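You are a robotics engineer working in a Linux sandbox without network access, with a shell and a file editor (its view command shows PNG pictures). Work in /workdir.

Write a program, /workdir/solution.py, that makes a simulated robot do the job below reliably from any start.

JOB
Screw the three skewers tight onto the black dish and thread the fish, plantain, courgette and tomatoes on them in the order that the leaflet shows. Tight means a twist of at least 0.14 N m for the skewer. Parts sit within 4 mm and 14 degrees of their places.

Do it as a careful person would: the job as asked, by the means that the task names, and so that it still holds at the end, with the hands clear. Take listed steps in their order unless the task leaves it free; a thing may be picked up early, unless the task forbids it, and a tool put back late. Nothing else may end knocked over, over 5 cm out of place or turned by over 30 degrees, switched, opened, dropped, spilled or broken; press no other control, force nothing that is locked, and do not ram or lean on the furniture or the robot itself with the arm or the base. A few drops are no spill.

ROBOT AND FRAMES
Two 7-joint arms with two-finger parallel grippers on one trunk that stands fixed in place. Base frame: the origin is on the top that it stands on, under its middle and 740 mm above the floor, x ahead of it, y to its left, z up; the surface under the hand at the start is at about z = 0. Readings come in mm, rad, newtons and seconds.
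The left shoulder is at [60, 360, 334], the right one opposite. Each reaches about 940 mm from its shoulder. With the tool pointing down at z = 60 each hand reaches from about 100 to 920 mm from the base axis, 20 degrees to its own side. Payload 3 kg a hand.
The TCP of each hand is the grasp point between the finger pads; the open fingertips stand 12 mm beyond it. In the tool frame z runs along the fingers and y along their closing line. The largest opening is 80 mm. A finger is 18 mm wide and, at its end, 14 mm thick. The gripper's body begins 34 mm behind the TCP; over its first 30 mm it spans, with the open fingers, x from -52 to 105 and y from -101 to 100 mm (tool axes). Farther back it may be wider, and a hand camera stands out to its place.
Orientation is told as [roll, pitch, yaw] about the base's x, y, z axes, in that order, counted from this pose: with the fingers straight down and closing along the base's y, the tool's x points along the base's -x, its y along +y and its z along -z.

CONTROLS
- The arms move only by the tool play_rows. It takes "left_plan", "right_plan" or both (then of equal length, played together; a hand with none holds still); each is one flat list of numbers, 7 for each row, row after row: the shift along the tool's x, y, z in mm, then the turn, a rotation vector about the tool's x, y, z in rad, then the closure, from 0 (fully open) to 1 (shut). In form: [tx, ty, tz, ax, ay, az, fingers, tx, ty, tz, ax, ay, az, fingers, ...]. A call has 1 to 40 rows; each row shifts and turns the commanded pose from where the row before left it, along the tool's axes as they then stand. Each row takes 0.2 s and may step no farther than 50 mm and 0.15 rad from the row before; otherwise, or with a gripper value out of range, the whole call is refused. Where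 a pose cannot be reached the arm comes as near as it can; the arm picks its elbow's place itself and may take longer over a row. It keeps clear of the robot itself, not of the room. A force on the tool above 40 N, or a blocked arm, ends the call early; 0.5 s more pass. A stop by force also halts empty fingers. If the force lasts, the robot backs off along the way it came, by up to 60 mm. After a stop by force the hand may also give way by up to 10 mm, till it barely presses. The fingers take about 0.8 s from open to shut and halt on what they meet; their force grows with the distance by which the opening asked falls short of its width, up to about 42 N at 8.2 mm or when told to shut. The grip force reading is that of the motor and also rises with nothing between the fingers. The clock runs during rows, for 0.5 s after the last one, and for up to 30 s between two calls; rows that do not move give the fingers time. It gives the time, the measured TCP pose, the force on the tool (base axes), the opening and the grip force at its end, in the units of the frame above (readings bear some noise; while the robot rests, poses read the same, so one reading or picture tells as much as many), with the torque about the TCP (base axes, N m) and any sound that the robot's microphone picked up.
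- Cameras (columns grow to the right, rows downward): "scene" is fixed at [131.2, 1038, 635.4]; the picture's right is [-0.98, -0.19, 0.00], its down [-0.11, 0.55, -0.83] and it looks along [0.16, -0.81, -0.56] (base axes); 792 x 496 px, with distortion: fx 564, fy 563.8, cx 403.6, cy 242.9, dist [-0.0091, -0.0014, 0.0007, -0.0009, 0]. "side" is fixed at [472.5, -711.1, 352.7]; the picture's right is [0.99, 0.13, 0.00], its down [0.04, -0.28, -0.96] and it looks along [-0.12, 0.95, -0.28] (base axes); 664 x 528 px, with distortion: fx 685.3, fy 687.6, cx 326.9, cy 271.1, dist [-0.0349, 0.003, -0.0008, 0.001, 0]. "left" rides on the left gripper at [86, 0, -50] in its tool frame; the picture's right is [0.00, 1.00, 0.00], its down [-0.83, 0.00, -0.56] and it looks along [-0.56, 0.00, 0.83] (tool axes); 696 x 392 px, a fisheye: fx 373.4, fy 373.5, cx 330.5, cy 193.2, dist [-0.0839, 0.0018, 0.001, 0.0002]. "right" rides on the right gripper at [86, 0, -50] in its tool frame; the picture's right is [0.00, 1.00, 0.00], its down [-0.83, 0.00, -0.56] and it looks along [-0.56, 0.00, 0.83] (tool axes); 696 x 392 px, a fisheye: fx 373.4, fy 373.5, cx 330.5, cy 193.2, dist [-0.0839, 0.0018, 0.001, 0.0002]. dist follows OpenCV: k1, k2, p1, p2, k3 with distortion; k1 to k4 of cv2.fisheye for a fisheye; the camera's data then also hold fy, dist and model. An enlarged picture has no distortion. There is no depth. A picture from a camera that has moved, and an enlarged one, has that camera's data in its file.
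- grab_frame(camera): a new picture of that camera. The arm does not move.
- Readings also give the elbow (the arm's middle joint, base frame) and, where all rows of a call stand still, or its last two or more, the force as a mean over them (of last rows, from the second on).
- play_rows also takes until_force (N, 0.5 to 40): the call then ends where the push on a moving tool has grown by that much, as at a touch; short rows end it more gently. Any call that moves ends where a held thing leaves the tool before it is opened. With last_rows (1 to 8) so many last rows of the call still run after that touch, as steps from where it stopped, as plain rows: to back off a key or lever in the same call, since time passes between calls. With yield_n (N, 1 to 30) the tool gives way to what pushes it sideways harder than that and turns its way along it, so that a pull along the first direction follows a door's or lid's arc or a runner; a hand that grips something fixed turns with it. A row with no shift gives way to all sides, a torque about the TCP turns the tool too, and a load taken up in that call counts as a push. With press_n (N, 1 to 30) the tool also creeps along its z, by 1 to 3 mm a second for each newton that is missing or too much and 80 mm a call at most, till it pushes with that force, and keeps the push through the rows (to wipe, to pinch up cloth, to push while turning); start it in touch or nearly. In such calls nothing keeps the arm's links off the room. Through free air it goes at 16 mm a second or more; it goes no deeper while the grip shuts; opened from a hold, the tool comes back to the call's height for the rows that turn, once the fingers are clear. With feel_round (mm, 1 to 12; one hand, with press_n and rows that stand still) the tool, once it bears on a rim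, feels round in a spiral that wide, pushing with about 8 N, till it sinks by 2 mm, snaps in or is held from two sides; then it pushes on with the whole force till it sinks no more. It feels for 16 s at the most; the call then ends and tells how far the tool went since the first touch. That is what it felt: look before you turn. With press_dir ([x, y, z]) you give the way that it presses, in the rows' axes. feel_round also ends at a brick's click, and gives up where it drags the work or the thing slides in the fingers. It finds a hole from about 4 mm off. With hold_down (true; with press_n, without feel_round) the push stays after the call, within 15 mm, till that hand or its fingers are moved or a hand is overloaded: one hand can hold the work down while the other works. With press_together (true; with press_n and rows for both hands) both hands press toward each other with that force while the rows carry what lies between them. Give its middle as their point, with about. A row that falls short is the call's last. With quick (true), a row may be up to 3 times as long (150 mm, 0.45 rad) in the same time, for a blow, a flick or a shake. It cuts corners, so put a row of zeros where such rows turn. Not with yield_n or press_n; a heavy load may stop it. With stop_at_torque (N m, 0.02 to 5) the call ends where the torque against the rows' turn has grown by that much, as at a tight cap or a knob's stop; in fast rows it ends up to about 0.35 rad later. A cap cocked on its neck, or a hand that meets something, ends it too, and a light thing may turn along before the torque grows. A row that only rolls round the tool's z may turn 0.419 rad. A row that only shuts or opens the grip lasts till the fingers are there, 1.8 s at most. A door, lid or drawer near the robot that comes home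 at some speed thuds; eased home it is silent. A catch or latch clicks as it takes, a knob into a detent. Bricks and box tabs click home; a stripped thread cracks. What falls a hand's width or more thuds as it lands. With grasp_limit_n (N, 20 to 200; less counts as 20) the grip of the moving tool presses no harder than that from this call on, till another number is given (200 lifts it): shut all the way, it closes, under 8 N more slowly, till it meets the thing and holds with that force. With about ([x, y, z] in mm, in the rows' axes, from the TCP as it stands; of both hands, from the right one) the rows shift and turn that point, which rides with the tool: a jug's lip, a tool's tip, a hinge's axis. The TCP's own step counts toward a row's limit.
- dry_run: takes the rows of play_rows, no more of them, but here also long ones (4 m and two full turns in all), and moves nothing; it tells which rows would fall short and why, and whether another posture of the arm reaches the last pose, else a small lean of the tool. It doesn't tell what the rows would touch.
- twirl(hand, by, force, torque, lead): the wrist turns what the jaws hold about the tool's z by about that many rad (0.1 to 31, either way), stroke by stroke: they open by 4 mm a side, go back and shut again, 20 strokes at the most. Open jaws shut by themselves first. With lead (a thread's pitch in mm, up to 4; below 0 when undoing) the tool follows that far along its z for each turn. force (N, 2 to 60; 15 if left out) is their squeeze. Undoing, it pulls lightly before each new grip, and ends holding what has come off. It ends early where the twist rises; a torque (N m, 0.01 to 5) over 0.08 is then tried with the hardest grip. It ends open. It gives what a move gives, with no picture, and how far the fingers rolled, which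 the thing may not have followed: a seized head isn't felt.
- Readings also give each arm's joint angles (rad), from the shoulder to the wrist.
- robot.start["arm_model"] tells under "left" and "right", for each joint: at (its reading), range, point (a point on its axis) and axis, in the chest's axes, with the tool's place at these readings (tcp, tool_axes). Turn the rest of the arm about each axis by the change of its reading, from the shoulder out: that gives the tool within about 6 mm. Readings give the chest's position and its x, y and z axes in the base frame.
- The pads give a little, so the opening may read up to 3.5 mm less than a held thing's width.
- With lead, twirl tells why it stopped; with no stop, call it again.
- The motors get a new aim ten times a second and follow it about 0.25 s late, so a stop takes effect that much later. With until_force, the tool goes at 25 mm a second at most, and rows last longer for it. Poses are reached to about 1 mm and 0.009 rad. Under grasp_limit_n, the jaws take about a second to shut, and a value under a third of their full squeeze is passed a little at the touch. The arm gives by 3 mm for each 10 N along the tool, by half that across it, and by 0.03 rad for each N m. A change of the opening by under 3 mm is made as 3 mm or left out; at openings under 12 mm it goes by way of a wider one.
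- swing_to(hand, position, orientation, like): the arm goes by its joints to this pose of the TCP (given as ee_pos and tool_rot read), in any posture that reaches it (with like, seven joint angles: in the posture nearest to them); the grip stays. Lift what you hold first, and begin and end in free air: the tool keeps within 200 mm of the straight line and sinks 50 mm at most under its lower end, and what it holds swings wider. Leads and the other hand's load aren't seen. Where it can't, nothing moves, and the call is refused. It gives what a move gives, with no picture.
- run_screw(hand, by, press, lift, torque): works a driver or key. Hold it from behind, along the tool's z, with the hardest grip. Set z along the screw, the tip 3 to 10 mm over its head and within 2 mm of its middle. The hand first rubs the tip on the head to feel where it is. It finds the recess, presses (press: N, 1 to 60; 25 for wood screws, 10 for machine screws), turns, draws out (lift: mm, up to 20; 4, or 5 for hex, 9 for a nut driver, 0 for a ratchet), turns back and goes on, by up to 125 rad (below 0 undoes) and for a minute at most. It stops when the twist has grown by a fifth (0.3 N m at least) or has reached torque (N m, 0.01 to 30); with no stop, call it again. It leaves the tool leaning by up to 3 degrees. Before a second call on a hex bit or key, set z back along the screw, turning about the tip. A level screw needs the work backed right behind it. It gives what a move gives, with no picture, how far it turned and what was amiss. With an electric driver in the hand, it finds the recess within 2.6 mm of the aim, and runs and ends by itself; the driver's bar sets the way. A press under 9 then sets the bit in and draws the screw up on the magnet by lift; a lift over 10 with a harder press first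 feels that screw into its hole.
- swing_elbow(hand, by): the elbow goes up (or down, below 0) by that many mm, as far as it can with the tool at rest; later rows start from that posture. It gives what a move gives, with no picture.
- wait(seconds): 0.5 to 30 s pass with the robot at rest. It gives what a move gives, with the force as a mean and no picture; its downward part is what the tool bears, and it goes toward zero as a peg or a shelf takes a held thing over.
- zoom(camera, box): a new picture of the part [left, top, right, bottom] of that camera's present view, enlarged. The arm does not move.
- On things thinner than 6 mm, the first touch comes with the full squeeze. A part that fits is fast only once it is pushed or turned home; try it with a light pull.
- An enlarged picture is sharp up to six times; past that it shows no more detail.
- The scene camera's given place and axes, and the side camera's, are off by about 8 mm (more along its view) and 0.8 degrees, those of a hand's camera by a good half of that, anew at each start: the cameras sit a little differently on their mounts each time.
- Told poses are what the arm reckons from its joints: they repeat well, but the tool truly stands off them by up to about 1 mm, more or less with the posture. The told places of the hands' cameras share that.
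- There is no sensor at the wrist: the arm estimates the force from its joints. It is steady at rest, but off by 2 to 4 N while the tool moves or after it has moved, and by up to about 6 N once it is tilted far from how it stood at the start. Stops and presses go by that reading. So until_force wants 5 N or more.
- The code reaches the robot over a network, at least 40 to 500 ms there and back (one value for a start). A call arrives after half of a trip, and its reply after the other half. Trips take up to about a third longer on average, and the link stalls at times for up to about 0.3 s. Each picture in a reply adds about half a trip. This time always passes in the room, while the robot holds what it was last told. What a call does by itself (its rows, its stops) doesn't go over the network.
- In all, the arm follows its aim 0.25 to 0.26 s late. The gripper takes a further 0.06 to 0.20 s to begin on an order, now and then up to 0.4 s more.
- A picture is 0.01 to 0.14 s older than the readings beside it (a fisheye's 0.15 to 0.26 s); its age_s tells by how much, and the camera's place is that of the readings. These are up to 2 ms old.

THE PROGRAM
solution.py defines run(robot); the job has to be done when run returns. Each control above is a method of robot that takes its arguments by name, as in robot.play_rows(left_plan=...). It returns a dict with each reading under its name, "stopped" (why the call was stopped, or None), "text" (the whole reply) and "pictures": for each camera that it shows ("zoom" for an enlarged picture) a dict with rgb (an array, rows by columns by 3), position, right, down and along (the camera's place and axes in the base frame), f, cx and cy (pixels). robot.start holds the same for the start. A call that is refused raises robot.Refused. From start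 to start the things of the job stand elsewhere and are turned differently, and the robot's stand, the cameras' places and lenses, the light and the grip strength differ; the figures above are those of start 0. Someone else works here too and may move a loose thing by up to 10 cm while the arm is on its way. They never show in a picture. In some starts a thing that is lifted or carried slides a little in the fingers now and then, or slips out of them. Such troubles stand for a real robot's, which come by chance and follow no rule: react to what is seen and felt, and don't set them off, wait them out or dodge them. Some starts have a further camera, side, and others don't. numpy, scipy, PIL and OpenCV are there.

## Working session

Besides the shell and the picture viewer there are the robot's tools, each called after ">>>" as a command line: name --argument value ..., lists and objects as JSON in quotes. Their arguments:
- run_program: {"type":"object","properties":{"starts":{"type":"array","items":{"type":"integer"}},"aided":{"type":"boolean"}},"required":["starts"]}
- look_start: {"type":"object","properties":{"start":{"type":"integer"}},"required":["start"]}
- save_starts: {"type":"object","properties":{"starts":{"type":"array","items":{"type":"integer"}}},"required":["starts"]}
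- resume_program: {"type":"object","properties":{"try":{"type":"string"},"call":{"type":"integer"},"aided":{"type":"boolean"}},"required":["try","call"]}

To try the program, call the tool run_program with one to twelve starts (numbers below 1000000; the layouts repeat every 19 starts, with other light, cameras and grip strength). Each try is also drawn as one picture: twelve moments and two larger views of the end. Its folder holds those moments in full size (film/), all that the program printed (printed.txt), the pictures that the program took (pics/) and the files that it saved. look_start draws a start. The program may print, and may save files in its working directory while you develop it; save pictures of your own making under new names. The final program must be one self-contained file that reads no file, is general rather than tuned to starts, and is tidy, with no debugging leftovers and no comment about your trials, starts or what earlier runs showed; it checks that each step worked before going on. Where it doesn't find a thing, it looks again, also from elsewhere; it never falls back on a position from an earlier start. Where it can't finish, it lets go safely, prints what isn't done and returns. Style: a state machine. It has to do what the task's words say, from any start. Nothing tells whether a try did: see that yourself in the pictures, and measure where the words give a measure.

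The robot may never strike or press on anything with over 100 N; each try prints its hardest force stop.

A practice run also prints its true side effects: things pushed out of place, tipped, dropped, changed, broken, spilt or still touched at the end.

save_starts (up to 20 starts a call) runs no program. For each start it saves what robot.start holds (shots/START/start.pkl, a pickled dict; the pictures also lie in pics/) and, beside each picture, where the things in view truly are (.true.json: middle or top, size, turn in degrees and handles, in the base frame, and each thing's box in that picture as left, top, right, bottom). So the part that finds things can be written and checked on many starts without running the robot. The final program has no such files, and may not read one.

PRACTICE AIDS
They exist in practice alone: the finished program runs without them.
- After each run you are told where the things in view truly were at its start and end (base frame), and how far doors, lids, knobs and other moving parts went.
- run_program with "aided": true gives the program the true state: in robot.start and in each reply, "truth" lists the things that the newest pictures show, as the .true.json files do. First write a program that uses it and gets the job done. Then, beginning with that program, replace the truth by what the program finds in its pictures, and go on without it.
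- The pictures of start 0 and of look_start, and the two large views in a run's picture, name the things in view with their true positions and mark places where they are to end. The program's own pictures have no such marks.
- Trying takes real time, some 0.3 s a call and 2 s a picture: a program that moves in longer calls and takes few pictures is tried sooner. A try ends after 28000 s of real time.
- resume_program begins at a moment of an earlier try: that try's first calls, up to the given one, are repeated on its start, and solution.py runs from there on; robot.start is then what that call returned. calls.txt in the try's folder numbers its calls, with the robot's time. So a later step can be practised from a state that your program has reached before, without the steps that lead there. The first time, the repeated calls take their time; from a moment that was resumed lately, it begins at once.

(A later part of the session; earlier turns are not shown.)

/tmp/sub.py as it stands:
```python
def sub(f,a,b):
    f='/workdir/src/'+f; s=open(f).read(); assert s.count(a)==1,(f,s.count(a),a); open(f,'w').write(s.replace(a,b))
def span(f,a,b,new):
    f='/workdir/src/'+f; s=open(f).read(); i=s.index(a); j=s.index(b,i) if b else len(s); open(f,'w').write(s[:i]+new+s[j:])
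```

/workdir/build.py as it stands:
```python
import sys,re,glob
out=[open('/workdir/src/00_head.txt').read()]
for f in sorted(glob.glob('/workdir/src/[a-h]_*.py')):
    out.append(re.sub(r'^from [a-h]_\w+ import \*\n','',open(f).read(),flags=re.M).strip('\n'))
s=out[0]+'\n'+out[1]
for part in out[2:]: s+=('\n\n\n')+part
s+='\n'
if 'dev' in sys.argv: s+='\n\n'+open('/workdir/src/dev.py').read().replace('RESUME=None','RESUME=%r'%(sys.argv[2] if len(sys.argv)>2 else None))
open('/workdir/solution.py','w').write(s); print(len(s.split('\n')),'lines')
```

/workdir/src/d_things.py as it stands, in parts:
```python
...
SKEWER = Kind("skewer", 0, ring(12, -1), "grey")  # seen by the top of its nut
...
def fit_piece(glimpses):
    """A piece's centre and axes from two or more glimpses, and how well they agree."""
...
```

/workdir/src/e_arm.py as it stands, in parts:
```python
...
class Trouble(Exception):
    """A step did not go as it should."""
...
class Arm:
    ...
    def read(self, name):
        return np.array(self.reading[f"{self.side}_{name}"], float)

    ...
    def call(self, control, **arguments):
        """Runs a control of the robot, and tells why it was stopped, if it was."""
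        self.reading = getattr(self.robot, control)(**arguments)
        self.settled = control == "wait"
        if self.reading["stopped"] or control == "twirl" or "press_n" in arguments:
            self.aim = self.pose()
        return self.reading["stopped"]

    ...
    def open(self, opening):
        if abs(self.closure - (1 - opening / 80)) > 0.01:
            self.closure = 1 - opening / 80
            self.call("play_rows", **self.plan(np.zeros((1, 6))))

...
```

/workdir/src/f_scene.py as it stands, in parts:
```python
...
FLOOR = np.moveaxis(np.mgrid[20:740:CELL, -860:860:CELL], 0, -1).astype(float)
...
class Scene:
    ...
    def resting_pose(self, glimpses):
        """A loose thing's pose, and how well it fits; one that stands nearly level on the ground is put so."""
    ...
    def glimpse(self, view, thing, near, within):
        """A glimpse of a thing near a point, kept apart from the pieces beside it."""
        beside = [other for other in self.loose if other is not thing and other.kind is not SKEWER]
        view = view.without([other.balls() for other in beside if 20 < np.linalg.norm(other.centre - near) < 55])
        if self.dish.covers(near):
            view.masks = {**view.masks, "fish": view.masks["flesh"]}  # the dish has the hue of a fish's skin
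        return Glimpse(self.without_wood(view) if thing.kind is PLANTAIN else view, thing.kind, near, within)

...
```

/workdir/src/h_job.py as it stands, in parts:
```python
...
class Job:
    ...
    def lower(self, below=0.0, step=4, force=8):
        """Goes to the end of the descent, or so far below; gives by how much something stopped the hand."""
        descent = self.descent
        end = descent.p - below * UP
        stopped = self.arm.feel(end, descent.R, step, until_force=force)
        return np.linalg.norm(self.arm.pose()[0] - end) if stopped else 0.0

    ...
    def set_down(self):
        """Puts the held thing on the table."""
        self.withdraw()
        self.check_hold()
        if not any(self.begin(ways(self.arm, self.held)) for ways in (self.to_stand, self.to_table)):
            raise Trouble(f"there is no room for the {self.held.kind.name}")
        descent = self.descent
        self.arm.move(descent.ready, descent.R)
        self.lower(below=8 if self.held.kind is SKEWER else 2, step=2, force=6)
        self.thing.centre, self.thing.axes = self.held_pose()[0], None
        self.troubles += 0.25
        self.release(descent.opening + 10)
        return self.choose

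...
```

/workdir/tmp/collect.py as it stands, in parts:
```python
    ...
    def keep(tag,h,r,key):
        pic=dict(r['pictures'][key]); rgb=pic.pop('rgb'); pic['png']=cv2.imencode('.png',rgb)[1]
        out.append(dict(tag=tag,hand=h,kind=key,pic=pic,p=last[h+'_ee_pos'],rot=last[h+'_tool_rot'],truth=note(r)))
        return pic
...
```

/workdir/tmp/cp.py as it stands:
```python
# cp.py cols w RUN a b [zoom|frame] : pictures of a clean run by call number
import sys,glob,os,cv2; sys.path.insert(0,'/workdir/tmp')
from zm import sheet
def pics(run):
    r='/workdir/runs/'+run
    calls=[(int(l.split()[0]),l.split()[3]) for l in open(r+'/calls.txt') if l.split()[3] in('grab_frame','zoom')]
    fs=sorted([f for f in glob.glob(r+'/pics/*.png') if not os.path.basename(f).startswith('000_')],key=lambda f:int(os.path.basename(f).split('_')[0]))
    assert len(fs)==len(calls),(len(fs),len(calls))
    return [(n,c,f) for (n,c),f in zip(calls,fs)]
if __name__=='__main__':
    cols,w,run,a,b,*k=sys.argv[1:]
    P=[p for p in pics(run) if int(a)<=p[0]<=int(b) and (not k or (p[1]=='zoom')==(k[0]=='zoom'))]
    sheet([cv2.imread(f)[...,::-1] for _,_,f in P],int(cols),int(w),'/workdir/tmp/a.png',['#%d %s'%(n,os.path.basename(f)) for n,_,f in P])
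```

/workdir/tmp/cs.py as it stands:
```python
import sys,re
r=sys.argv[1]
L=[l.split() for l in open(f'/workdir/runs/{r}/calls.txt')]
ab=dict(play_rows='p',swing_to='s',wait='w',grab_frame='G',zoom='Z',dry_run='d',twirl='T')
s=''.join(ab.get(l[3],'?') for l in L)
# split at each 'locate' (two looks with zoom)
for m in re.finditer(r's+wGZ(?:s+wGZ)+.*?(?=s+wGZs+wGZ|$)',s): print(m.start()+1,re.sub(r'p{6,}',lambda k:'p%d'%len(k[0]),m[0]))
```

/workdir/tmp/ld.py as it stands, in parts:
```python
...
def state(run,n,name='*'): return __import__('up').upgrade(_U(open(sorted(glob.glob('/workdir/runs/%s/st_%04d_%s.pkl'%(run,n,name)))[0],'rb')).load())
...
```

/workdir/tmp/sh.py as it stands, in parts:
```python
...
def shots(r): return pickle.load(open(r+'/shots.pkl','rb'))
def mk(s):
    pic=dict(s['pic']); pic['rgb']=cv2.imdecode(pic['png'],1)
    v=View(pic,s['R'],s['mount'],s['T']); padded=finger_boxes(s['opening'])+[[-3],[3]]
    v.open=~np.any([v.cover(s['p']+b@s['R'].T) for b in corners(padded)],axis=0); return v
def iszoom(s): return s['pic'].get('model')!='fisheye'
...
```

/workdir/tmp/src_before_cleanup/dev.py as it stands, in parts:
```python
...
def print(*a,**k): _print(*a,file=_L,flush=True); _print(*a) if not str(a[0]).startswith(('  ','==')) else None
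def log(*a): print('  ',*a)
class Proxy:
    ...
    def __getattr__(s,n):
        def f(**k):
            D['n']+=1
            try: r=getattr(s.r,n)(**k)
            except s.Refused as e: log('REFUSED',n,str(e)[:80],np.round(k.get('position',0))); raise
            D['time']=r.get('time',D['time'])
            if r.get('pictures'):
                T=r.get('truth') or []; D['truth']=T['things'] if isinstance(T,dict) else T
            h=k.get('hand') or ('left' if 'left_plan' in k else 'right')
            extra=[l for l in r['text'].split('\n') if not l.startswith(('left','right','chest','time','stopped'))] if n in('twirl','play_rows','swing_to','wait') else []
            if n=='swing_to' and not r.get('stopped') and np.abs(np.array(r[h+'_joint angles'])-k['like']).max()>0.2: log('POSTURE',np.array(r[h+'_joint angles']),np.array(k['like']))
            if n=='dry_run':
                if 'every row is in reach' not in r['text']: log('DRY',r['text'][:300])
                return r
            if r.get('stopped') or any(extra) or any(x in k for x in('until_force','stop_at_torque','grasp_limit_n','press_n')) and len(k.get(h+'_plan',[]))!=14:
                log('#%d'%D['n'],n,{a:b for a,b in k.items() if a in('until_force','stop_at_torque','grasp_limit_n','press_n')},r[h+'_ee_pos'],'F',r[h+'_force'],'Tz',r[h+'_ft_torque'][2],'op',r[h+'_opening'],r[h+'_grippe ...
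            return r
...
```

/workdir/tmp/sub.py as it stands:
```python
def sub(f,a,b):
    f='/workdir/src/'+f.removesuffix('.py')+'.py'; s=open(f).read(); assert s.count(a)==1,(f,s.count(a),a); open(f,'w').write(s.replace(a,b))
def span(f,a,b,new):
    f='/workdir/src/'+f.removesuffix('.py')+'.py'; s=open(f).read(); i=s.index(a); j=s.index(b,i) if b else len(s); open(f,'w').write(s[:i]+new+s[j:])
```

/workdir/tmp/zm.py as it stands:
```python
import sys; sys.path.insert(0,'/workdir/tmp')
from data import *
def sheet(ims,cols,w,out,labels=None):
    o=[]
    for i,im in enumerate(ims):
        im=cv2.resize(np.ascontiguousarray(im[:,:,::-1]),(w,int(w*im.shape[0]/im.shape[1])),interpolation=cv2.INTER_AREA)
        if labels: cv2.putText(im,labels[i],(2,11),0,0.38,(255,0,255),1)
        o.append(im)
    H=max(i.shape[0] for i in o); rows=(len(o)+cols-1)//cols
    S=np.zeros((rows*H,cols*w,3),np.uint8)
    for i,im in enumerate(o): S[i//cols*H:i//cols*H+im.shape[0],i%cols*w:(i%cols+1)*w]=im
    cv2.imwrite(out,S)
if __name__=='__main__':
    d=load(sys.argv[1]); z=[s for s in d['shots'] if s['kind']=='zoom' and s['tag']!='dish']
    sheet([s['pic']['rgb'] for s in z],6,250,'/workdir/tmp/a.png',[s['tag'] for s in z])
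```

```bash
cd /workdir/tmp && export OMP_NUM_THREADS=1; python - <<'E'
from sub import *
sub('h_job','''        self.lower(below=8 if self.held.kind is SKEWER else 2, step=2, force=6)
''','''        self.lower(below=8 if self.held.kind is SKEWER else 2, step=2, force=6)
        if "blocked" in (self.arm.reading["stopped"] or ""):
            self.scene.bare &= np.linalg.norm(FLOOR - descent.p[:2], axis=2) > 60
            raise Trouble("the arm is blocked short of the table")
''')
sub('e_arm','''        self.settled = control == "wait"
''','''        self.settled = control == "wait"
        if "leant on" in self.reading["text"]:
            print(f"Warning: the {self.side} arm has touched something.")
''')
sub('dev',"extra=[l for l in r['text'].split('\\n') if not l.startswith(('left','right','chest','time','stopped'))]","extra=[l for l in r['text'].split('\\n') if not l.startswith(('left','right','chest','time','stopped','head','hardest','stops so'))]")
E
cat > ev.py <<'E'
# ev.py GLOB : unusual events of dev runs
import glob,sys,re
for f in sorted(glob.glob('/workdir/runs/'+sys.argv[1]+'/log.txt')):
    L=open(f).read().split('\n'); st=[]; ev=[]
    for l in L:
        m=re.match(r'== #(\d+) t=\d+ cpu=\d+ (\w+) \w+ (?:\(\'(\w+))?',l)
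        if m:
            n=m[1]; st.append(m[2])
            if m[2] in('set_down','straighten','make_room','miss','recover') or m[2]=='survey' and int(n)>5 or m[2]=='locate' and st[-2]=='pick' or m[2]=='carry' and st[-2]=='align': ev.append('%s:%s(%s)'%(n,m[2],(m[3] or '')[:4]))
        if re.search(r'leant|blocked|passed its limit|thud|REFUSED|POSTURE|DRY|press_n',l): ev.append('%s:!%s'%(n,re.search(r'leant|blocked|passed its limit|thud|REFUSED|POSTURE|DRY|press_n',l)[0]))
        if l.startswith('   depth') and 'STOP' in l and float(l.split()[1])<4: ev.append(n+':probe')
    print(f[14:-8],' '.join(ev))
E
cd ..; python tmp/ev.py '05[45]*'; python build.py dev
```

```text
054_start49 177:!POSTURE 359:!POSTURE 670:!POSTURE 758:set_down(fish)
054_start50 94:!press_n 327:!POSTURE
054_start52 470:locate(fish) 576:!POSTURE
054_start57 2:!POSTURE 154:!press_n 381:!thud 571:!POSTURE
055_start53 82:recover(skew) 83:survey(skew) 83:!POSTURE 144:!POSTURE 539:set_down(fish) 539:!blocked 539:!leant 539:!leant
055_start54 448:straighten(fish) 491:!POSTURE
055_start55 84:set_down(toma) 326:locate(plan) 670:recover(toma)
055_start56 146:recover(skew) 161:survey(skew) 161:!REFUSED 161:!POSTURE 218:!press_n 448:recover(fish) 466:survey(fish) 466:!POSTURE 569:recover(toma) 667:set_down(fish) 667:!thud 694:locate(fish) 719:set_down(fish) 753:set_down(fish) 939:!thud 944:recover(toma) 958:survey(toma)
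2153 lines
```

>>> run_program --starts '[104,105,121,110]' --aided true

```text
start 104: the program ran to its end; ended at 1592 s after 955 calls; force stops 0; side effects: none; picture: runs/061_start104/film.png
truly, at the start (base frame, mm): skewer dish middle [306.0, 3.0, 15.0], turned -83.0 degrees; plantain slice middle [266.0, 293.0, 23.0], turned 100.0 degrees; fish chunk middle [257.0, 420.0, 19.0], turned -37.0 degrees; courgette slice middle [183.0, -84.0, 9.0], turned -11.0 degrees; cherry tomato middle [443.0, 1.0, 14.0], turned -127.0 degrees; courgette slice middle [507.0, -379.0, 9.0], turned -89.0 degrees; cherry tomato middle [294.0, -276.0, 26.0], turned 167.0 degrees; plantain slice middle [431.0, 443.0, 18.0], turned -26.0 degrees; fish chunk middle [440.0, 267.0, 25.0], turned 147.0 degrees; fish chunk middle [432.0, 193.0, 13.0], turned 49.0 degrees; courgette slice middle [224.0, -263.0, 9.0], turned 76.0 degrees; cherry tomato middle [322.0, -429.0, 14.0], turned 82.0 degrees; plantain slice middle [202.0, 229.0, 11.0], turned 23.0 degrees; skewer middle [295.0, -326.0, 85.0], turned -90.0 degrees; skewer middle [370.0, -326.0, 85.0], turned -90.0 degrees; skewer middle [445.0, -326.0, 85.0], turned -90.0 degrees
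truly, at the end (base frame, mm): skewer dish middle [305.0, 1.0, 15.0], turned -85.0 degrees; plantain slice middle [311.0, -61.0, 117.0], turned -17.0 degrees; fish chunk middle [304.0, 13.0, 115.0], turned -85.0 degrees; courgette slice middle [311.0, -61.0, 70.0], turned -89.0 degrees; cherry tomato middle [304.0, 14.0, 67.0], turned 14.0 degrees; courgette slice middle [304.0, 14.0, 45.0], turned -14.0 degrees; cherry tomato middle [297.0, 88.0, 113.0], turned -167.0 degrees; plantain slice middle [305.0, 13.0, 92.0], turned 60.0 degrees; fish chunk middle [298.0, 88.0, 70.0], turned -90.0 degrees; fish chunk middle [312.0, -61.0, 49.0], turned -85.0 degrees; courgette slice middle [297.0, 89.0, 91.0], turned 100.0 degrees; cherry tomato middle [311.0, -61.0, 92.0], turned 93.0 degrees; plantain slice middle [297.0, 88.0, 47.0], turned -86.0 degrees; skewer middle [311.0, -61.0, 91.0], turned -114.0 degrees; skewer middle [297.0, 88.0, 91.0], turned 79.0 degrees; skewer middle [304.0, 13.0, 91.0], turned -73.0 degrees
carry: the tomato has slipped out of the fingers
inspect: the tomato is not on its post
make_room: there is no way to the courgette
carry: the tomato has slipped out of the fingers
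inspect: the tomato is not on its post

start 105: the program ran to its end; ended at 1620 s after 890 calls; force stops 0; side effects: none; picture: runs/061_start105/film.png
truly, at the start (base frame, mm): skewer dish middle [395.0, -107.0, 15.0], turned -5.0 degrees; plantain slice middle [433.0, 270.0, 11.0], turned -128.0 degrees; fish chunk middle [267.0, 65.0, 25.0], turned 20.0 degrees; courgette slice middle [384.0, -233.0, 9.0], turned -13.0 degrees; cherry tomato middle [180.0, -404.0, 14.0], turned -114.0 degrees; courgette slice middle [469.0, -494.0, 9.0], turned 125.0 degrees; cherry tomato middle [503.0, -328.0, 14.0], turned 168.0 degrees; plantain slice middle [254.0, 312.0, 11.0], turned -109.0 degrees; fish chunk middle [433.0, 179.0, 25.0], turned -146.0 degrees; fish chunk middle [343.0, 120.0, 25.0], turned 11.0 degrees; courgette slice middle [525.0, -266.0, 9.0], turned -112.0 degrees; cherry tomato middle [367.0, -535.0, 14.0], turned -133.0 degrees; plantain slice middle [193.0, 238.0, 11.0], turned -166.0 degrees; skewer middle [241.0, -455.0, 85.0], turned -90.0 degrees; skewer middle [316.0, -456.0, 85.0], turned -90.0 degrees; skewer middle [391.0, -456.0, 85.0], turned -90.0 degrees
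truly, at the end (base frame, mm): skewer dish middle [393.0, -105.0, 15.0], turned -6.0 degrees; plantain slice middle [382.0, -103.0, 92.0], turned -77.0 degrees; fish chunk middle [306.0, -97.0, 70.0], turned -10.0 degrees; courgette slice middle [382.0, -103.0, 45.0], turned -28.0 degrees; cherry tomato middle [306.0, -96.0, 113.0], turned -27.0 degrees; courgette slice middle [457.0, -111.0, 70.0], turned -168.0 degrees; cherry tomato middle [382.0, -104.0, 67.0], turned 167.0 degrees; plantain slice middle [456.0, -111.0, 117.0], turned -78.0 degrees; fish chunk middle [381.0, -104.0, 115.0], turned -7.0 degrees; fish chunk middle [456.0, -111.0, 49.0], turned -6.0 degrees; courgette slice middle [307.0, -96.0, 91.0], turned -77.0 degrees; cherry tomato middle [455.0, -111.0, 92.0], turned -31.0 degrees; plantain slice middle [307.0, -97.0, 47.0], turned 67.0 degrees; skewer middle [456.0, -111.0, 91.0], turned -124.0 degrees; skewer middle [307.0, -96.0, 91.0], turned 105.0 degrees; skewer middle [381.0, -104.0, 91.0], turned -19.0 degrees
pick: stopped in row 5 (right hand): the held thing left the tool; the commanded pose is now the measured one
inspect: the skewer is not on its post
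pick: stopped in row 1 (right hand): the held thing left the tool; the commanded pose is now the measured one

start 121: the program ran to its end; ended at 1608 s after 951 calls; force stops 0; side effects: none; picture: runs/061_start121/film.png
truly, at the start (base frame, mm): skewer dish middle [314.0, -216.0, 15.0], turned -87.0 degrees; plantain slice middle [185.0, -299.0, 11.0], turned 158.0 degrees; fish chunk middle [437.0, -156.0, 13.0], turned -111.0 degrees; courgette slice middle [526.0, -420.0, 9.0], turned -44.0 degrees; cherry tomato middle [513.0, -560.0, 14.0], turned 44.0 degrees; courgette slice middle [491.0, -331.0, 9.0], turned -87.0 degrees; cherry tomato middle [185.0, -528.0, 14.0], turned -178.0 degrees; plantain slice middle [452.0, -236.0, 11.0], turned 176.0 degrees; fish chunk middle [153.0, -55.0, 18.0], turned -108.0 degrees; fish chunk middle [155.0, 75.0, 25.0], turned -68.0 degrees; courgette slice middle [289.0, -608.0, 9.0], turned -128.0 degrees; cherry tomato middle [511.0, -172.0, 14.0], turned -128.0 degrees; plantain slice middle [454.0, 202.0, 11.0], turned 126.0 degrees; skewer middle [280.0, -545.0, 85.0], turned -90.0 degrees; skewer middle [355.0, -545.0, 85.0], turned -90.0 degrees; skewer middle [430.0, -545.0, 85.0], turned -90.0 degrees
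truly, at the end (base frame, mm): skewer dish middle [316.0, -213.0, 15.0], turned -90.0 degrees; plantain slice middle [316.0, -276.0, 117.0], turned -159.0 degrees; fish chunk middle [317.0, -276.0, 49.0], turned -92.0 degrees; courgette slice middle [316.0, -276.0, 70.0], turned 158.0 degrees; cherry tomato middle [316.0, -276.0, 92.0], turned -127.0 degrees; courgette slice middle [316.0, -201.0, 45.0], turned -82.0 degrees; cherry tomato middle [316.0, -126.0, 113.0], turned -112.0 degrees; plantain slice middle [316.0, -201.0, 92.0], turned -162.0 degrees; fish chunk middle [316.0, -200.0, 115.0], turned -90.0 degrees; fish chunk middle [315.0, -126.0, 70.0], turned 0.0 degrees; courgette slice middle [314.0, -126.0, 91.0], turned 9.0 degrees; cherry tomato middle [316.0, -200.0, 67.0], turned 35.0 degrees; plantain slice middle [316.0, -125.0, 47.0], turned 54.0 degrees; skewer middle [315.0, -126.0, 91.0], turned 1.0 degrees; skewer middle [316.0, -201.0, 91.0], turned -15.0 degrees; skewer middle [317.0, -276.0, 91.0], turned -71.0 degrees
pick: stopped in row 4 (right hand): the held thing left the tool; the commanded pose is now the measured one
inspect: the skewer is not on its post
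carry: the fish has slipped out of the fingers
inspect: the fish is not on its post

start 110: the program ran to its end; ended at 1643 s after 877 calls; force stops 0; side effects: none; picture: runs/061_start110/film.png
truly, at the start (base frame, mm): skewer dish middle [335.0, 88.0, 15.0], turned -90.0 degrees; plantain slice middle [202.0, 454.0, 11.0], turned -113.0 degrees; fish chunk middle [493.0, 295.0, 18.0], turned -176.0 degrees; courgette slice middle [441.0, 162.0, 9.0], turned -154.0 degrees; cherry tomato middle [472.0, 35.0, 14.0], turned -145.0 degrees; courgette slice middle [307.0, -146.0, 21.0], turned 166.0 degrees; cherry tomato middle [206.0, 35.0, 14.0], turned -80.0 degrees; plantain slice middle [212.0, 157.0, 11.0], turned -127.0 degrees; fish chunk middle [236.0, 348.0, 25.0], turned 33.0 degrees; fish chunk middle [313.0, 331.0, 25.0], turned -26.0 degrees; courgette slice middle [178.0, -232.0, 9.0], turned -117.0 degrees; cherry tomato middle [194.0, -35.0, 14.0], turned 32.0 degrees; plantain slice middle [318.0, 394.0, 23.0], turned 177.0 degrees; skewer middle [305.0, -262.0, 85.0], turned -101.0 degrees; skewer middle [378.0, -277.0, 85.0], turned -101.0 degrees; skewer middle [452.0, -292.0, 85.0], turned -101.0 degrees
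truly, at the end (base frame, mm): skewer dish middle [332.0, 89.0, 15.0], turned -91.0 degrees; plantain slice middle [331.0, 26.0, 117.0], turned 54.0 degrees; fish chunk middle [331.0, 26.0, 49.0], turned -91.0 degrees; courgette slice middle [333.0, 102.0, 45.0], turned -130.0 degrees; cherry tomato middle [332.0, 101.0, 67.0], turned 79.0 degrees; courgette slice middle [331.0, 27.0, 70.0], turned 178.0 degrees; cherry tomato middle [331.0, 27.0, 92.0], turned -73.0 degrees; plantain slice middle [333.0, 176.0, 47.0], turned 52.0 degrees; fish chunk middle [332.0, 101.0, 115.0], turned -95.0 degrees; fish chunk middle [333.0, 176.0, 70.0], turned -90.0 degrees; courgette slice middle [333.0, 175.0, 91.0], turned -173.0 degrees; cherry tomato middle [333.0, 176.0, 113.0], turned 65.0 degrees; plantain slice middle [332.0, 101.0, 92.0], turned 124.0 degrees; skewer middle [331.0, 26.0, 91.0], turned -178.0 degrees; skewer middle [333.0, 176.0, 91.0], turned -65.0 degrees; skewer middle [332.0, 101.0, 91.0], turned -58.0 degrees
```

```bash
cd /workdir && python tmp/ev.py '061*'; grep -n "askew\|== .* \(pick\|recover\|inspect\|survey\|set_down\).*fish" runs/061_start121/log.txt | cut -c1-140
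```

```text
061_start104 191:!POSTURE 313:set_down(plan) 451:!thud 463:recover(toma) 478:survey(toma) 478:!POSTURE 577:!thud 676:make_room(cour) 685:make_room(cour) 685:!REFUSED 694:!thud 708:recover(toma) 711:!POSTURE 726:survey(toma) 726:!POSTURE
061_start105 141:!thud 151:recover(skew) 165:survey(skew) 165:!POSTURE 208:set_down(skew) 382:!thud 420:!thud 544:recover(toma) 835:set_down(toma)
061_start110 103:!POSTURE 521:set_down(fish) 803:set_down(fish) 830:locate(fish)
061_start121 82:set_down(plan) 89:!POSTURE 107:recover(skew) 125:survey(skew) 125:!POSTURE 406:recover(fish) 421:survey(fish) 605:probe 605:probe 779:!POSTURE
168:== #389 t=822 cpu=26 pick right ('fish', array([ 438., -155.,   13.]), 2)
175:== #406 t=846 cpu=26 recover right ('fish', array([ 438., -156.,   13.]), 2)
176:== #409 t=850 cpu=26 inspect right ('fish', array([ 438., -156.,   13.]), 2)
177:   askew 14 dish -89 err [-123.6 -119.    36. ] tilt 0 yaw -112.0
179:   askew -8 dish -89 err [-123.6 -119.    36. ] tilt 0 yaw -112.0
181:   askew 9 dish -89 err [-123.6 -119.    36. ] tilt 0 yaw -112.0
185:== #421 t=863 cpu=27 survey right ('fish', array([ 438., -156.,   13.]), 2)
208:   askew -1 dish -89 err [-0.2 -0.7  0. ] tilt 0 yaw 54.0
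215:== #494 t=965 cpu=32 pick right ('fish', array([ 443., -157.,   13.]), 2)
230:== #523 t=1007 cpu=33 inspect right ('fish', array([ 443., -157.,   13.]), 2)
231:   askew -1 dish -90 err [0.4 3.  0. ] tilt 0 yaw -92.0
263:== #582 t=1079 cpu=36 pick right ('fish', array([156.,  76.,  26.]), 0)
282:== #620 t=1133 cpu=37 inspect right ('fish', array([156.,  76.,  26.]), 0)
283:   askew 0 dish -89 err [-0.3 -0.   0. ] tilt 0 yaw 0.0
374:   askew 1 dish -89 err [0.8 0.5 0. ] tilt 0 yaw -162.0
406:== #837 t=1449 cpu=51 pick left ('fish', array([154., -54.,  19.]), 1)
421:== #863 t=1490 cpu=52 inspect left ('fish', array([154., -54.,  19.]), 1)
422:   askew -1 dish -89 err [ 1.1 -0.3  0. ] tilt 0 yaw -90.0
469:   askew 2 dish -90 err [1.6 2.  0. ] tilt 0 yaw -159.0
```

```bash
cd /workdir && export OMP_NUM_THREADS=1; tmp/f 061_start121 565 622; python tmp/sh.py 4 390 061_start121:568-622
```

```text
== #565 t=1060 locate right 'fish', [154, 74, 30], 0
 fit 2 [155 76.3 24.7] tilt 3 yaw -67 q 0.84 || err [-0 1.3 -0.3] tilt 0 yaw -68.0
 fit 3 [155.2 76.2 24.9] tilt 5 yaw -68 q 0.80 || err [0.2 1.2 -0.1] tilt 0 yaw -68.0
 fit 4 [155.8 76.1 26.2] tilt 9 yaw -157 q 0.73 || err [0.8 1.1 1.2] tilt 0 yaw -68.0
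== #582 t=1079 pick right 'fish', [156, 76, 26], 0
 descent right [156 76 32] yaw 22 lean 36 roll -1 [-3.5, 0 , 4.9], [0.71, 0 , -0.71]
 pick fish [156.5 75.4 26.2] d [0.7 -0.7 0 ] tilt 9 yaw -157 q 0.89 || err [1.5 0.4 1.2] tilt 0 yaw -68.0
 eased 6 35.0 33.29 32.7 5.8
== #597 t=1102 carry right 'fish', [156, 76, 26], 0
 descent right [316 -126 134] yaw 90 lean 45 roll 0 [-3.7, 0 , 4.5], [0.71, 0 , -0.71]
== #599 t=1104 align right 'fish', [156, 76, 26], 0
== #605 t=1110 thread right 'fish', [156, 76, 26], 0
 #609 {'uf': 6} [315.5, -126.5, 183.5] op 32.7 6.3 TOUCH7
 depth -2.2 off [-0.2 -0.1] STOP
 #613 {'uf': 6} [315.2, -130.2, 183.6] op 32.7 5.5 TOUCH7
 depth -2.3 off [-0.5 -3.8] STOP
 #616 {'uf': 6} [315.8, -123.0, 171.1] op 32.7 5.2 
 depth 10.2 off [0.1 3.4] 
 #617 {'uf': 6} [315.3, -123.3, 134.2] op 32.7 6.2 
 depth 47.1 off [-0.4 3.1] 
== #620 t=1133 inspect right 'fish', [156, 76, 26], 0
 askew 0 dish -89 err [-0.3 -0 0 ] tilt 0 yaw 0.0
 inspect fish [315.3 -125.8 69.8] d [-0.4 1.3 -0.2] tilt 0 yaw -89 q 0.87 || err [-0.7 1.2 -0.2] tilt 0 yaw 0.0
 TRUTH inspect [[316.0, -127.0, 70.0], 0.0, 0, [316.0, -125.0, 47.0], 54.0, 0, [315.0, -126.0, 91.0], 1.0, 0]
```

View /workdir/tmp/a.png

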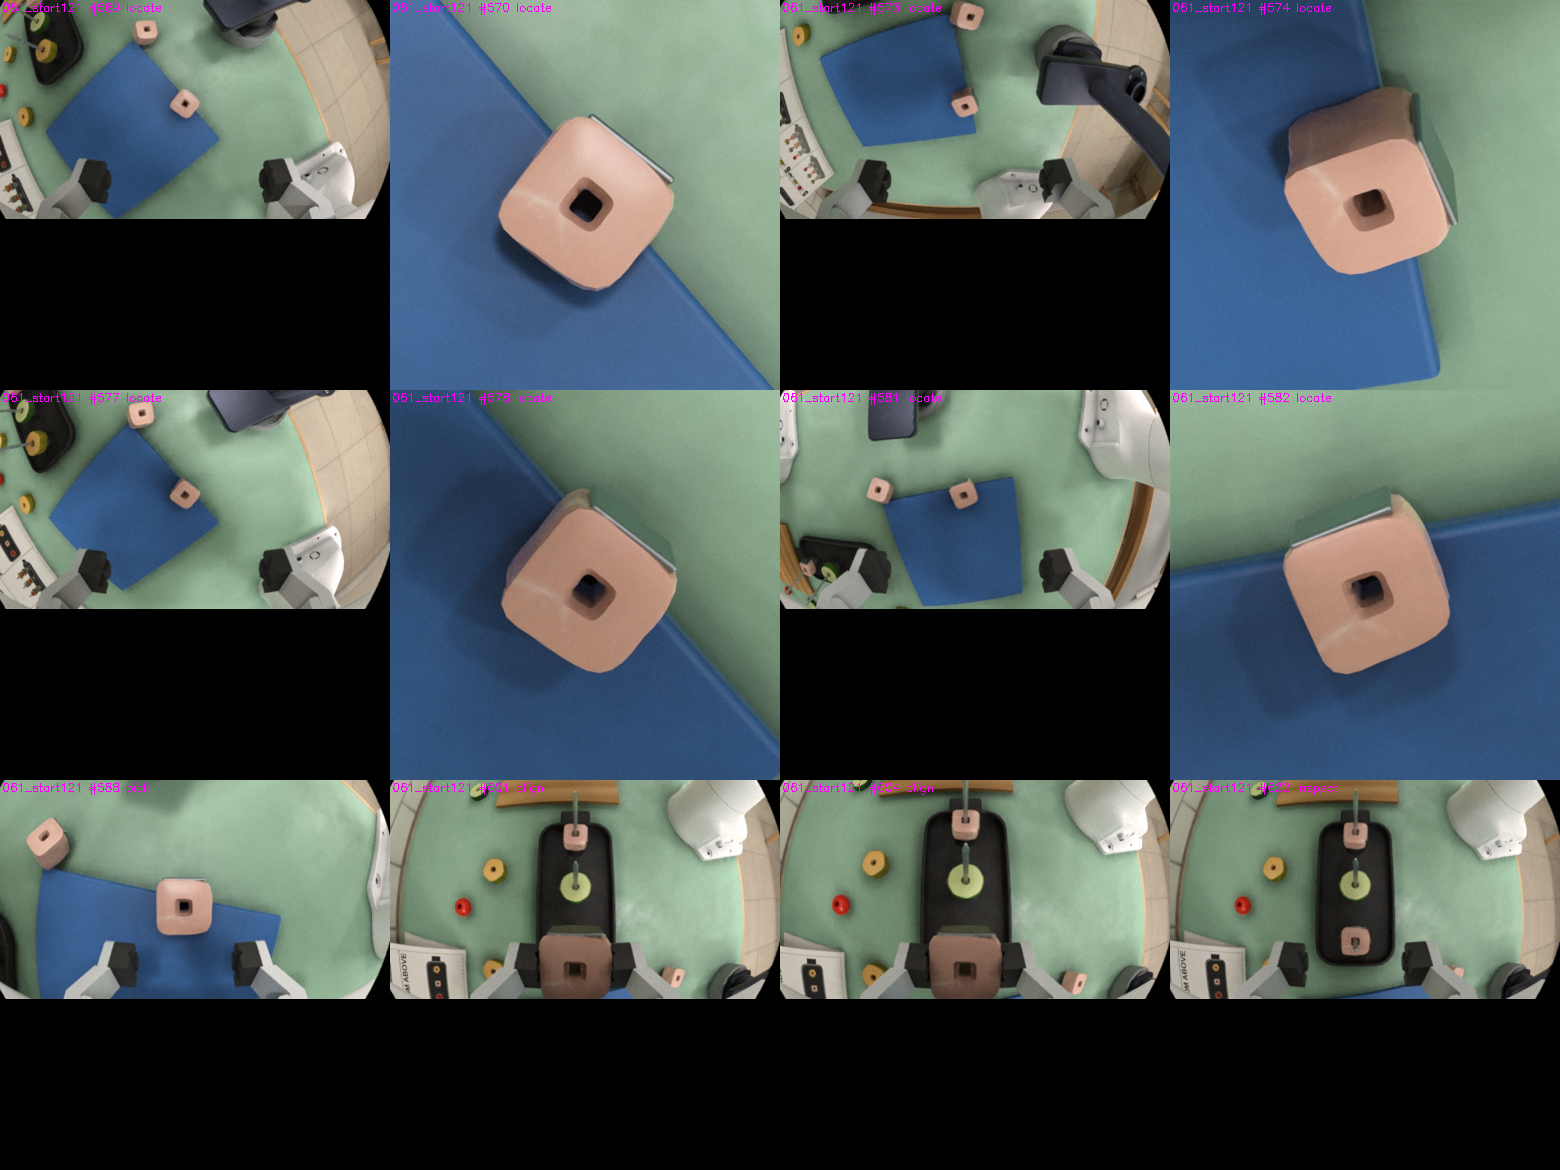

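```bash
cd /workdir/tmp && export OMP_NUM_THREADS=1; cat > skin2.py <<'E'
# collects the fish measurements of dev runs: glimpses and truth
from ld import *
import re
from ld import _U
def cases(globs):
    for r in sorted(x for g in globs for x in glob.glob('/workdir/runs/'+g)):
        try: S=shots(r)
        except Exception: continue
        ns=sorted((int(os.path.basename(f)[3:7]),f) for f in glob.glob(r+'/st_*.pkl'))
        for (n,f) in ns:
            if not f.endswith('_locate.pkl'): continue
            m=min([k for k,g in ns if k>n]+[99999])
            Z=[s for s in S if n<s['n']<=m and s['state']=='locate' and iszoom(s) and s['kind']=='fish']
            if len(Z)<2 or not Z[-1]['truth']: continue
            try: j=state(r.split('/')[-1],n,'locate')
            except Exception: continue
            T=[t for t in Z[-1]['truth'] if 'fish' in t['name']]; 
            if not T: continue
            t=min(T,key=lambda t:np.linalg.norm(t['centre']-Z[-1]['thing'][0]))
            if np.linalg.norm(t['centre']-Z[-1]['thing'][0])>20 or np.linalg.norm(t['centre']-Z[0]['thing'][0])>20: continue
            yield r[-12:],n,j,Z,t
import os
if __name__=='__main__':
    out=[]
    for r,n,j,Z,t in cases(['041*','045*','05[45]*','06*']):
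        G=[j.scene.glimpse(mk(s),j.thing,np.array(t['centre'],float),12) for s in Z]; keep=[i for i,g in enumerate(G) if g.found]
        fits=[(fit_piece([G[i] for i in keep[:k]]),j.scene.resting_pose([G[i] for i in keep[:k]])) for k in range(2,len(keep)+1)]
        out.append((r,n,[Z[i] for i in keep],t,fits))
    pickle.dump([(r,n,[{k:v for k,v in s.items() if k!='truth'} for s in Z],t,f) for r,n,Z,t,f in out],open('skin2.pkl','wb')); print(len(out))
E
python skin2.py; python - <<'E'
import glob,re,numpy as np
A=[]
for f in glob.glob('/workdir/runs/0[456]*/log.txt'):
    k=None
    for l in open(f):
        m=re.match(r'== #\d+ t=\d+ cpu=\d+ \w+ \w+ \(\'(\w+)',l)
        if m: k=m[1]
        m=re.match(r'\s+fit \d .* tilt (\d+) yaw \S+ q (\S+) \|\| err .* tilt (\d+)',l)
        if m and float(m[2])>=0.55: A.append((k,int(m[1]),int(m[3])))
for k in('fish','plantain','courgette','tomato'):
    print(k,'level:',sorted(a for n,a,t in A if n==k and t<2)[-10:],'tilted (true,fit):',sorted({(t,a) for n,a,t in A if n==k and 2<=t<30})[:14])
E
```

```text
80
fish level: [6, 6, 6, 7, 7, 8, 9, 9, 11, 11] tilted (true,fit): [(22, 22), (24, 24), (24, 25), (25, 25), (25, 26), (25, 27), (27, 26), (28, 27)]
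plantain level: [2, 2, 2, 2, 2, 2, 2, 2, 2, 2] tilted (true,fit): [(18, 18), (24, 23), (26, 25), (28, 27), (28, 28)]
courgette level: [2, 2, 2, 2, 2, 3, 3, 3, 4, 7] tilted (true,fit): [(20, 20), (22, 21)]
tomato level: [4, 4, 4, 4, 4, 4, 4, 5, 8, 9] tilted (true,fit): []
```

```bash
cd /workdir; ls; wc -l src/*; grep -n "def resting_pose" -A32 src/f_scene.py; grep -n "def skin_sides" -A50 src/d_things.py
```

```text
__pycache__
build.py
lib0.py
pics
runs
shots
solution.py
src
start0
tmp
      5 src/00_head.txt
      0 src/__pycache__
     88 src/a_base.py
     45 src/c_colour.py
    103 src/c_view.py
    251 src/d_things.py
    125 src/dev.py
    185 src/e_arm.py
    387 src/f_scene.py
    303 src/g_plan.py
    660 src/h_job.py
   2152 total
347:    def resting_pose(self, glimpses):
348-        """A loose thing's pose, and how well it fits; one that stands nearly level on the ground is put so."""
349-        kind = glimpses[0].kind
350-        centre, axes, quality = fit_skewer(glimpses) if kind is SKEWER else fit_piece(glimpses)
351-        up = axes[:, np.abs(axes[2]).argmax() if kind is FISH else 2]
352-        if abs(up[2]) < np.cos(np.radians(9)):
353-            return centre, axes, quality
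354-        level = from_rotvec(np.cross(up, UP) * np.sign(up[2])) @ axes
355-        height = self.ground(centre) + Thing(kind, centre, level).depth()
356-        if abs(centre[2] - height) < 5:
357-            centre[2] = height
358-        return adjusted(glimpses, centre, level, 3 * np.eye(3)[:2], [0.1 * UP] * (kind.corners > 0))[:2] + (quality,)
359-
360-    def without_wood(self, view):
361-        """The view with the wooden board, a shade less green and too large, taken out of the plantain's masks."""
362-        top = self.boards[0].balls()[:, :3]
363-        board = ndimage.binary_dilation(view.cover(top), iterations=8)
364-        shades = view.ungreen[board & view.masks["orange"]]
365-        if not len(shades):
366-            return view
367-        labels, areas, _ = patches(board & (view.ungreen > np.percentile(shades, 70) - 0.018), 3)
368-        large = 1 + np.flatnonzero(areas > 1500 * view.scale(top.mean(axis=0)) ** 2)
369-        wood = np.isin(labels, np.r_[large, labels[[1, -2]].ravel(), labels[:, [1, -2]].ravel()]) & (labels > 0)
370-        view = copy.copy(view)
371-        view.masks = {**view.masks, **{name: view.masks[name] & ~wood for name in ("plantain", "orange")}}
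372-        return view
373-
374-    def glimpse(self, view, thing, near, within):
375-        """A glimpse of a thing near a point, kept apart from the pieces beside it."""
376-        beside = [other for other in self.loose if other is not thing and other.kind is not SKEWER]
377-        view = view.without([other.balls() for other in beside if 20 < np.linalg.norm(other.centre - near) < 55])
378-        if self.dish.covers(near):
379-            view.masks = {**view.masks, "fish": view.masks["flesh"]}  # the dish has the hue of a fish's skin
217:def skin_sides(views, centre, axes):
218-    """A fish chunk's axes, turned in each way that may bring its skin to its own -y."""
219-    side = np.array([(x, -16.8, z) for x in np.linspace(-9, 9, 7) for z in np.linspace(-7, 7, 5)])
220-    unseen = []
221-    for turned in (axes @ turn("z", angle) for angle in AROUND[::10]):
222-        facing = [-turned[:, 1] @ unit(view.eye - centre + 17 * turned[:, 1]) for view in views]
223-        view = views[np.argmax(facing)]
224-        if max(facing) < 0.2:
225-            unseen.append(turned)
226-        elif view.sample(view.masks["flesh"], centre + side @ turned.T).mean() < 0.4:
227-            return [turned]
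228-    return unseen or [axes]
229-
230-
231-def askew(view, kind, centre, axes):
232-    """By how much a piece with corners is turned from these axes, going by the straight edges of its upper face."""
233-    half = 180 // kind.corners
234-    side = kind.body[:, 1].max() + np.arange(-5, 2.6, 0.5)[:, None] + 1j * np.linspace(-8, 8, 17)
235-    flat = np.exp(1j * np.radians(np.arange(360) + 90 - half))[:, None, None] * side
236-    points = centre + np.stack([flat.real, flat.imag, np.full(flat.shape, kind.height / 2)], axis=-1) @ axes.T
237-    colours = np.log(cv2.GaussianBlur(view.rgb.astype(np.float32), (0, 0), 0.4 * view.scale(centre)) + 15)
238-    samples = cv2.remap(colours, np.float32(view.pixels(points)).reshape(360, -1, 2), None, cv2.INTER_LINEAR)
239-    steps = np.linalg.norm(np.diff(samples.reshape(*flat.shape, 3), axis=1), axis=3)
240-    edges = np.sqrt(steps).mean(axis=2).max(axis=1)
241-    return np.radians(edges.reshape(kind.corners, -1).sum(axis=0).argmax() - half)
242-
243-
244-def knurl(view, near):
245-    """The phases of a nut's teeth, in each sixth of some circles round its rim."""
246-    centre = adjusted([Glimpse(view, SKEWER, near)], near, np.eye(3), 2 * np.eye(3)[:2])[0]
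247-    angles = np.linspace(0, 2 * np.pi, 10 * TEETH, endpoint=False)
248-    rim = np.column_stack([np.cos(angles), np.sin(angles), 0 * angles])
249-    u, v = view.pixels([centre - UP + radius * rim for radius in np.linspace(11, 12.6, 9)]).T
250-    light = ndimage.map_coordinates(view.rgb[..., 1].astype(float), [v, u], order=1).reshape(9, -1)
251-    return np.angle((light * np.exp(1j * TEETH * angles)).reshape(9, 6, -1).sum(axis=2))wc: src/__pycache__: Is a directory
```

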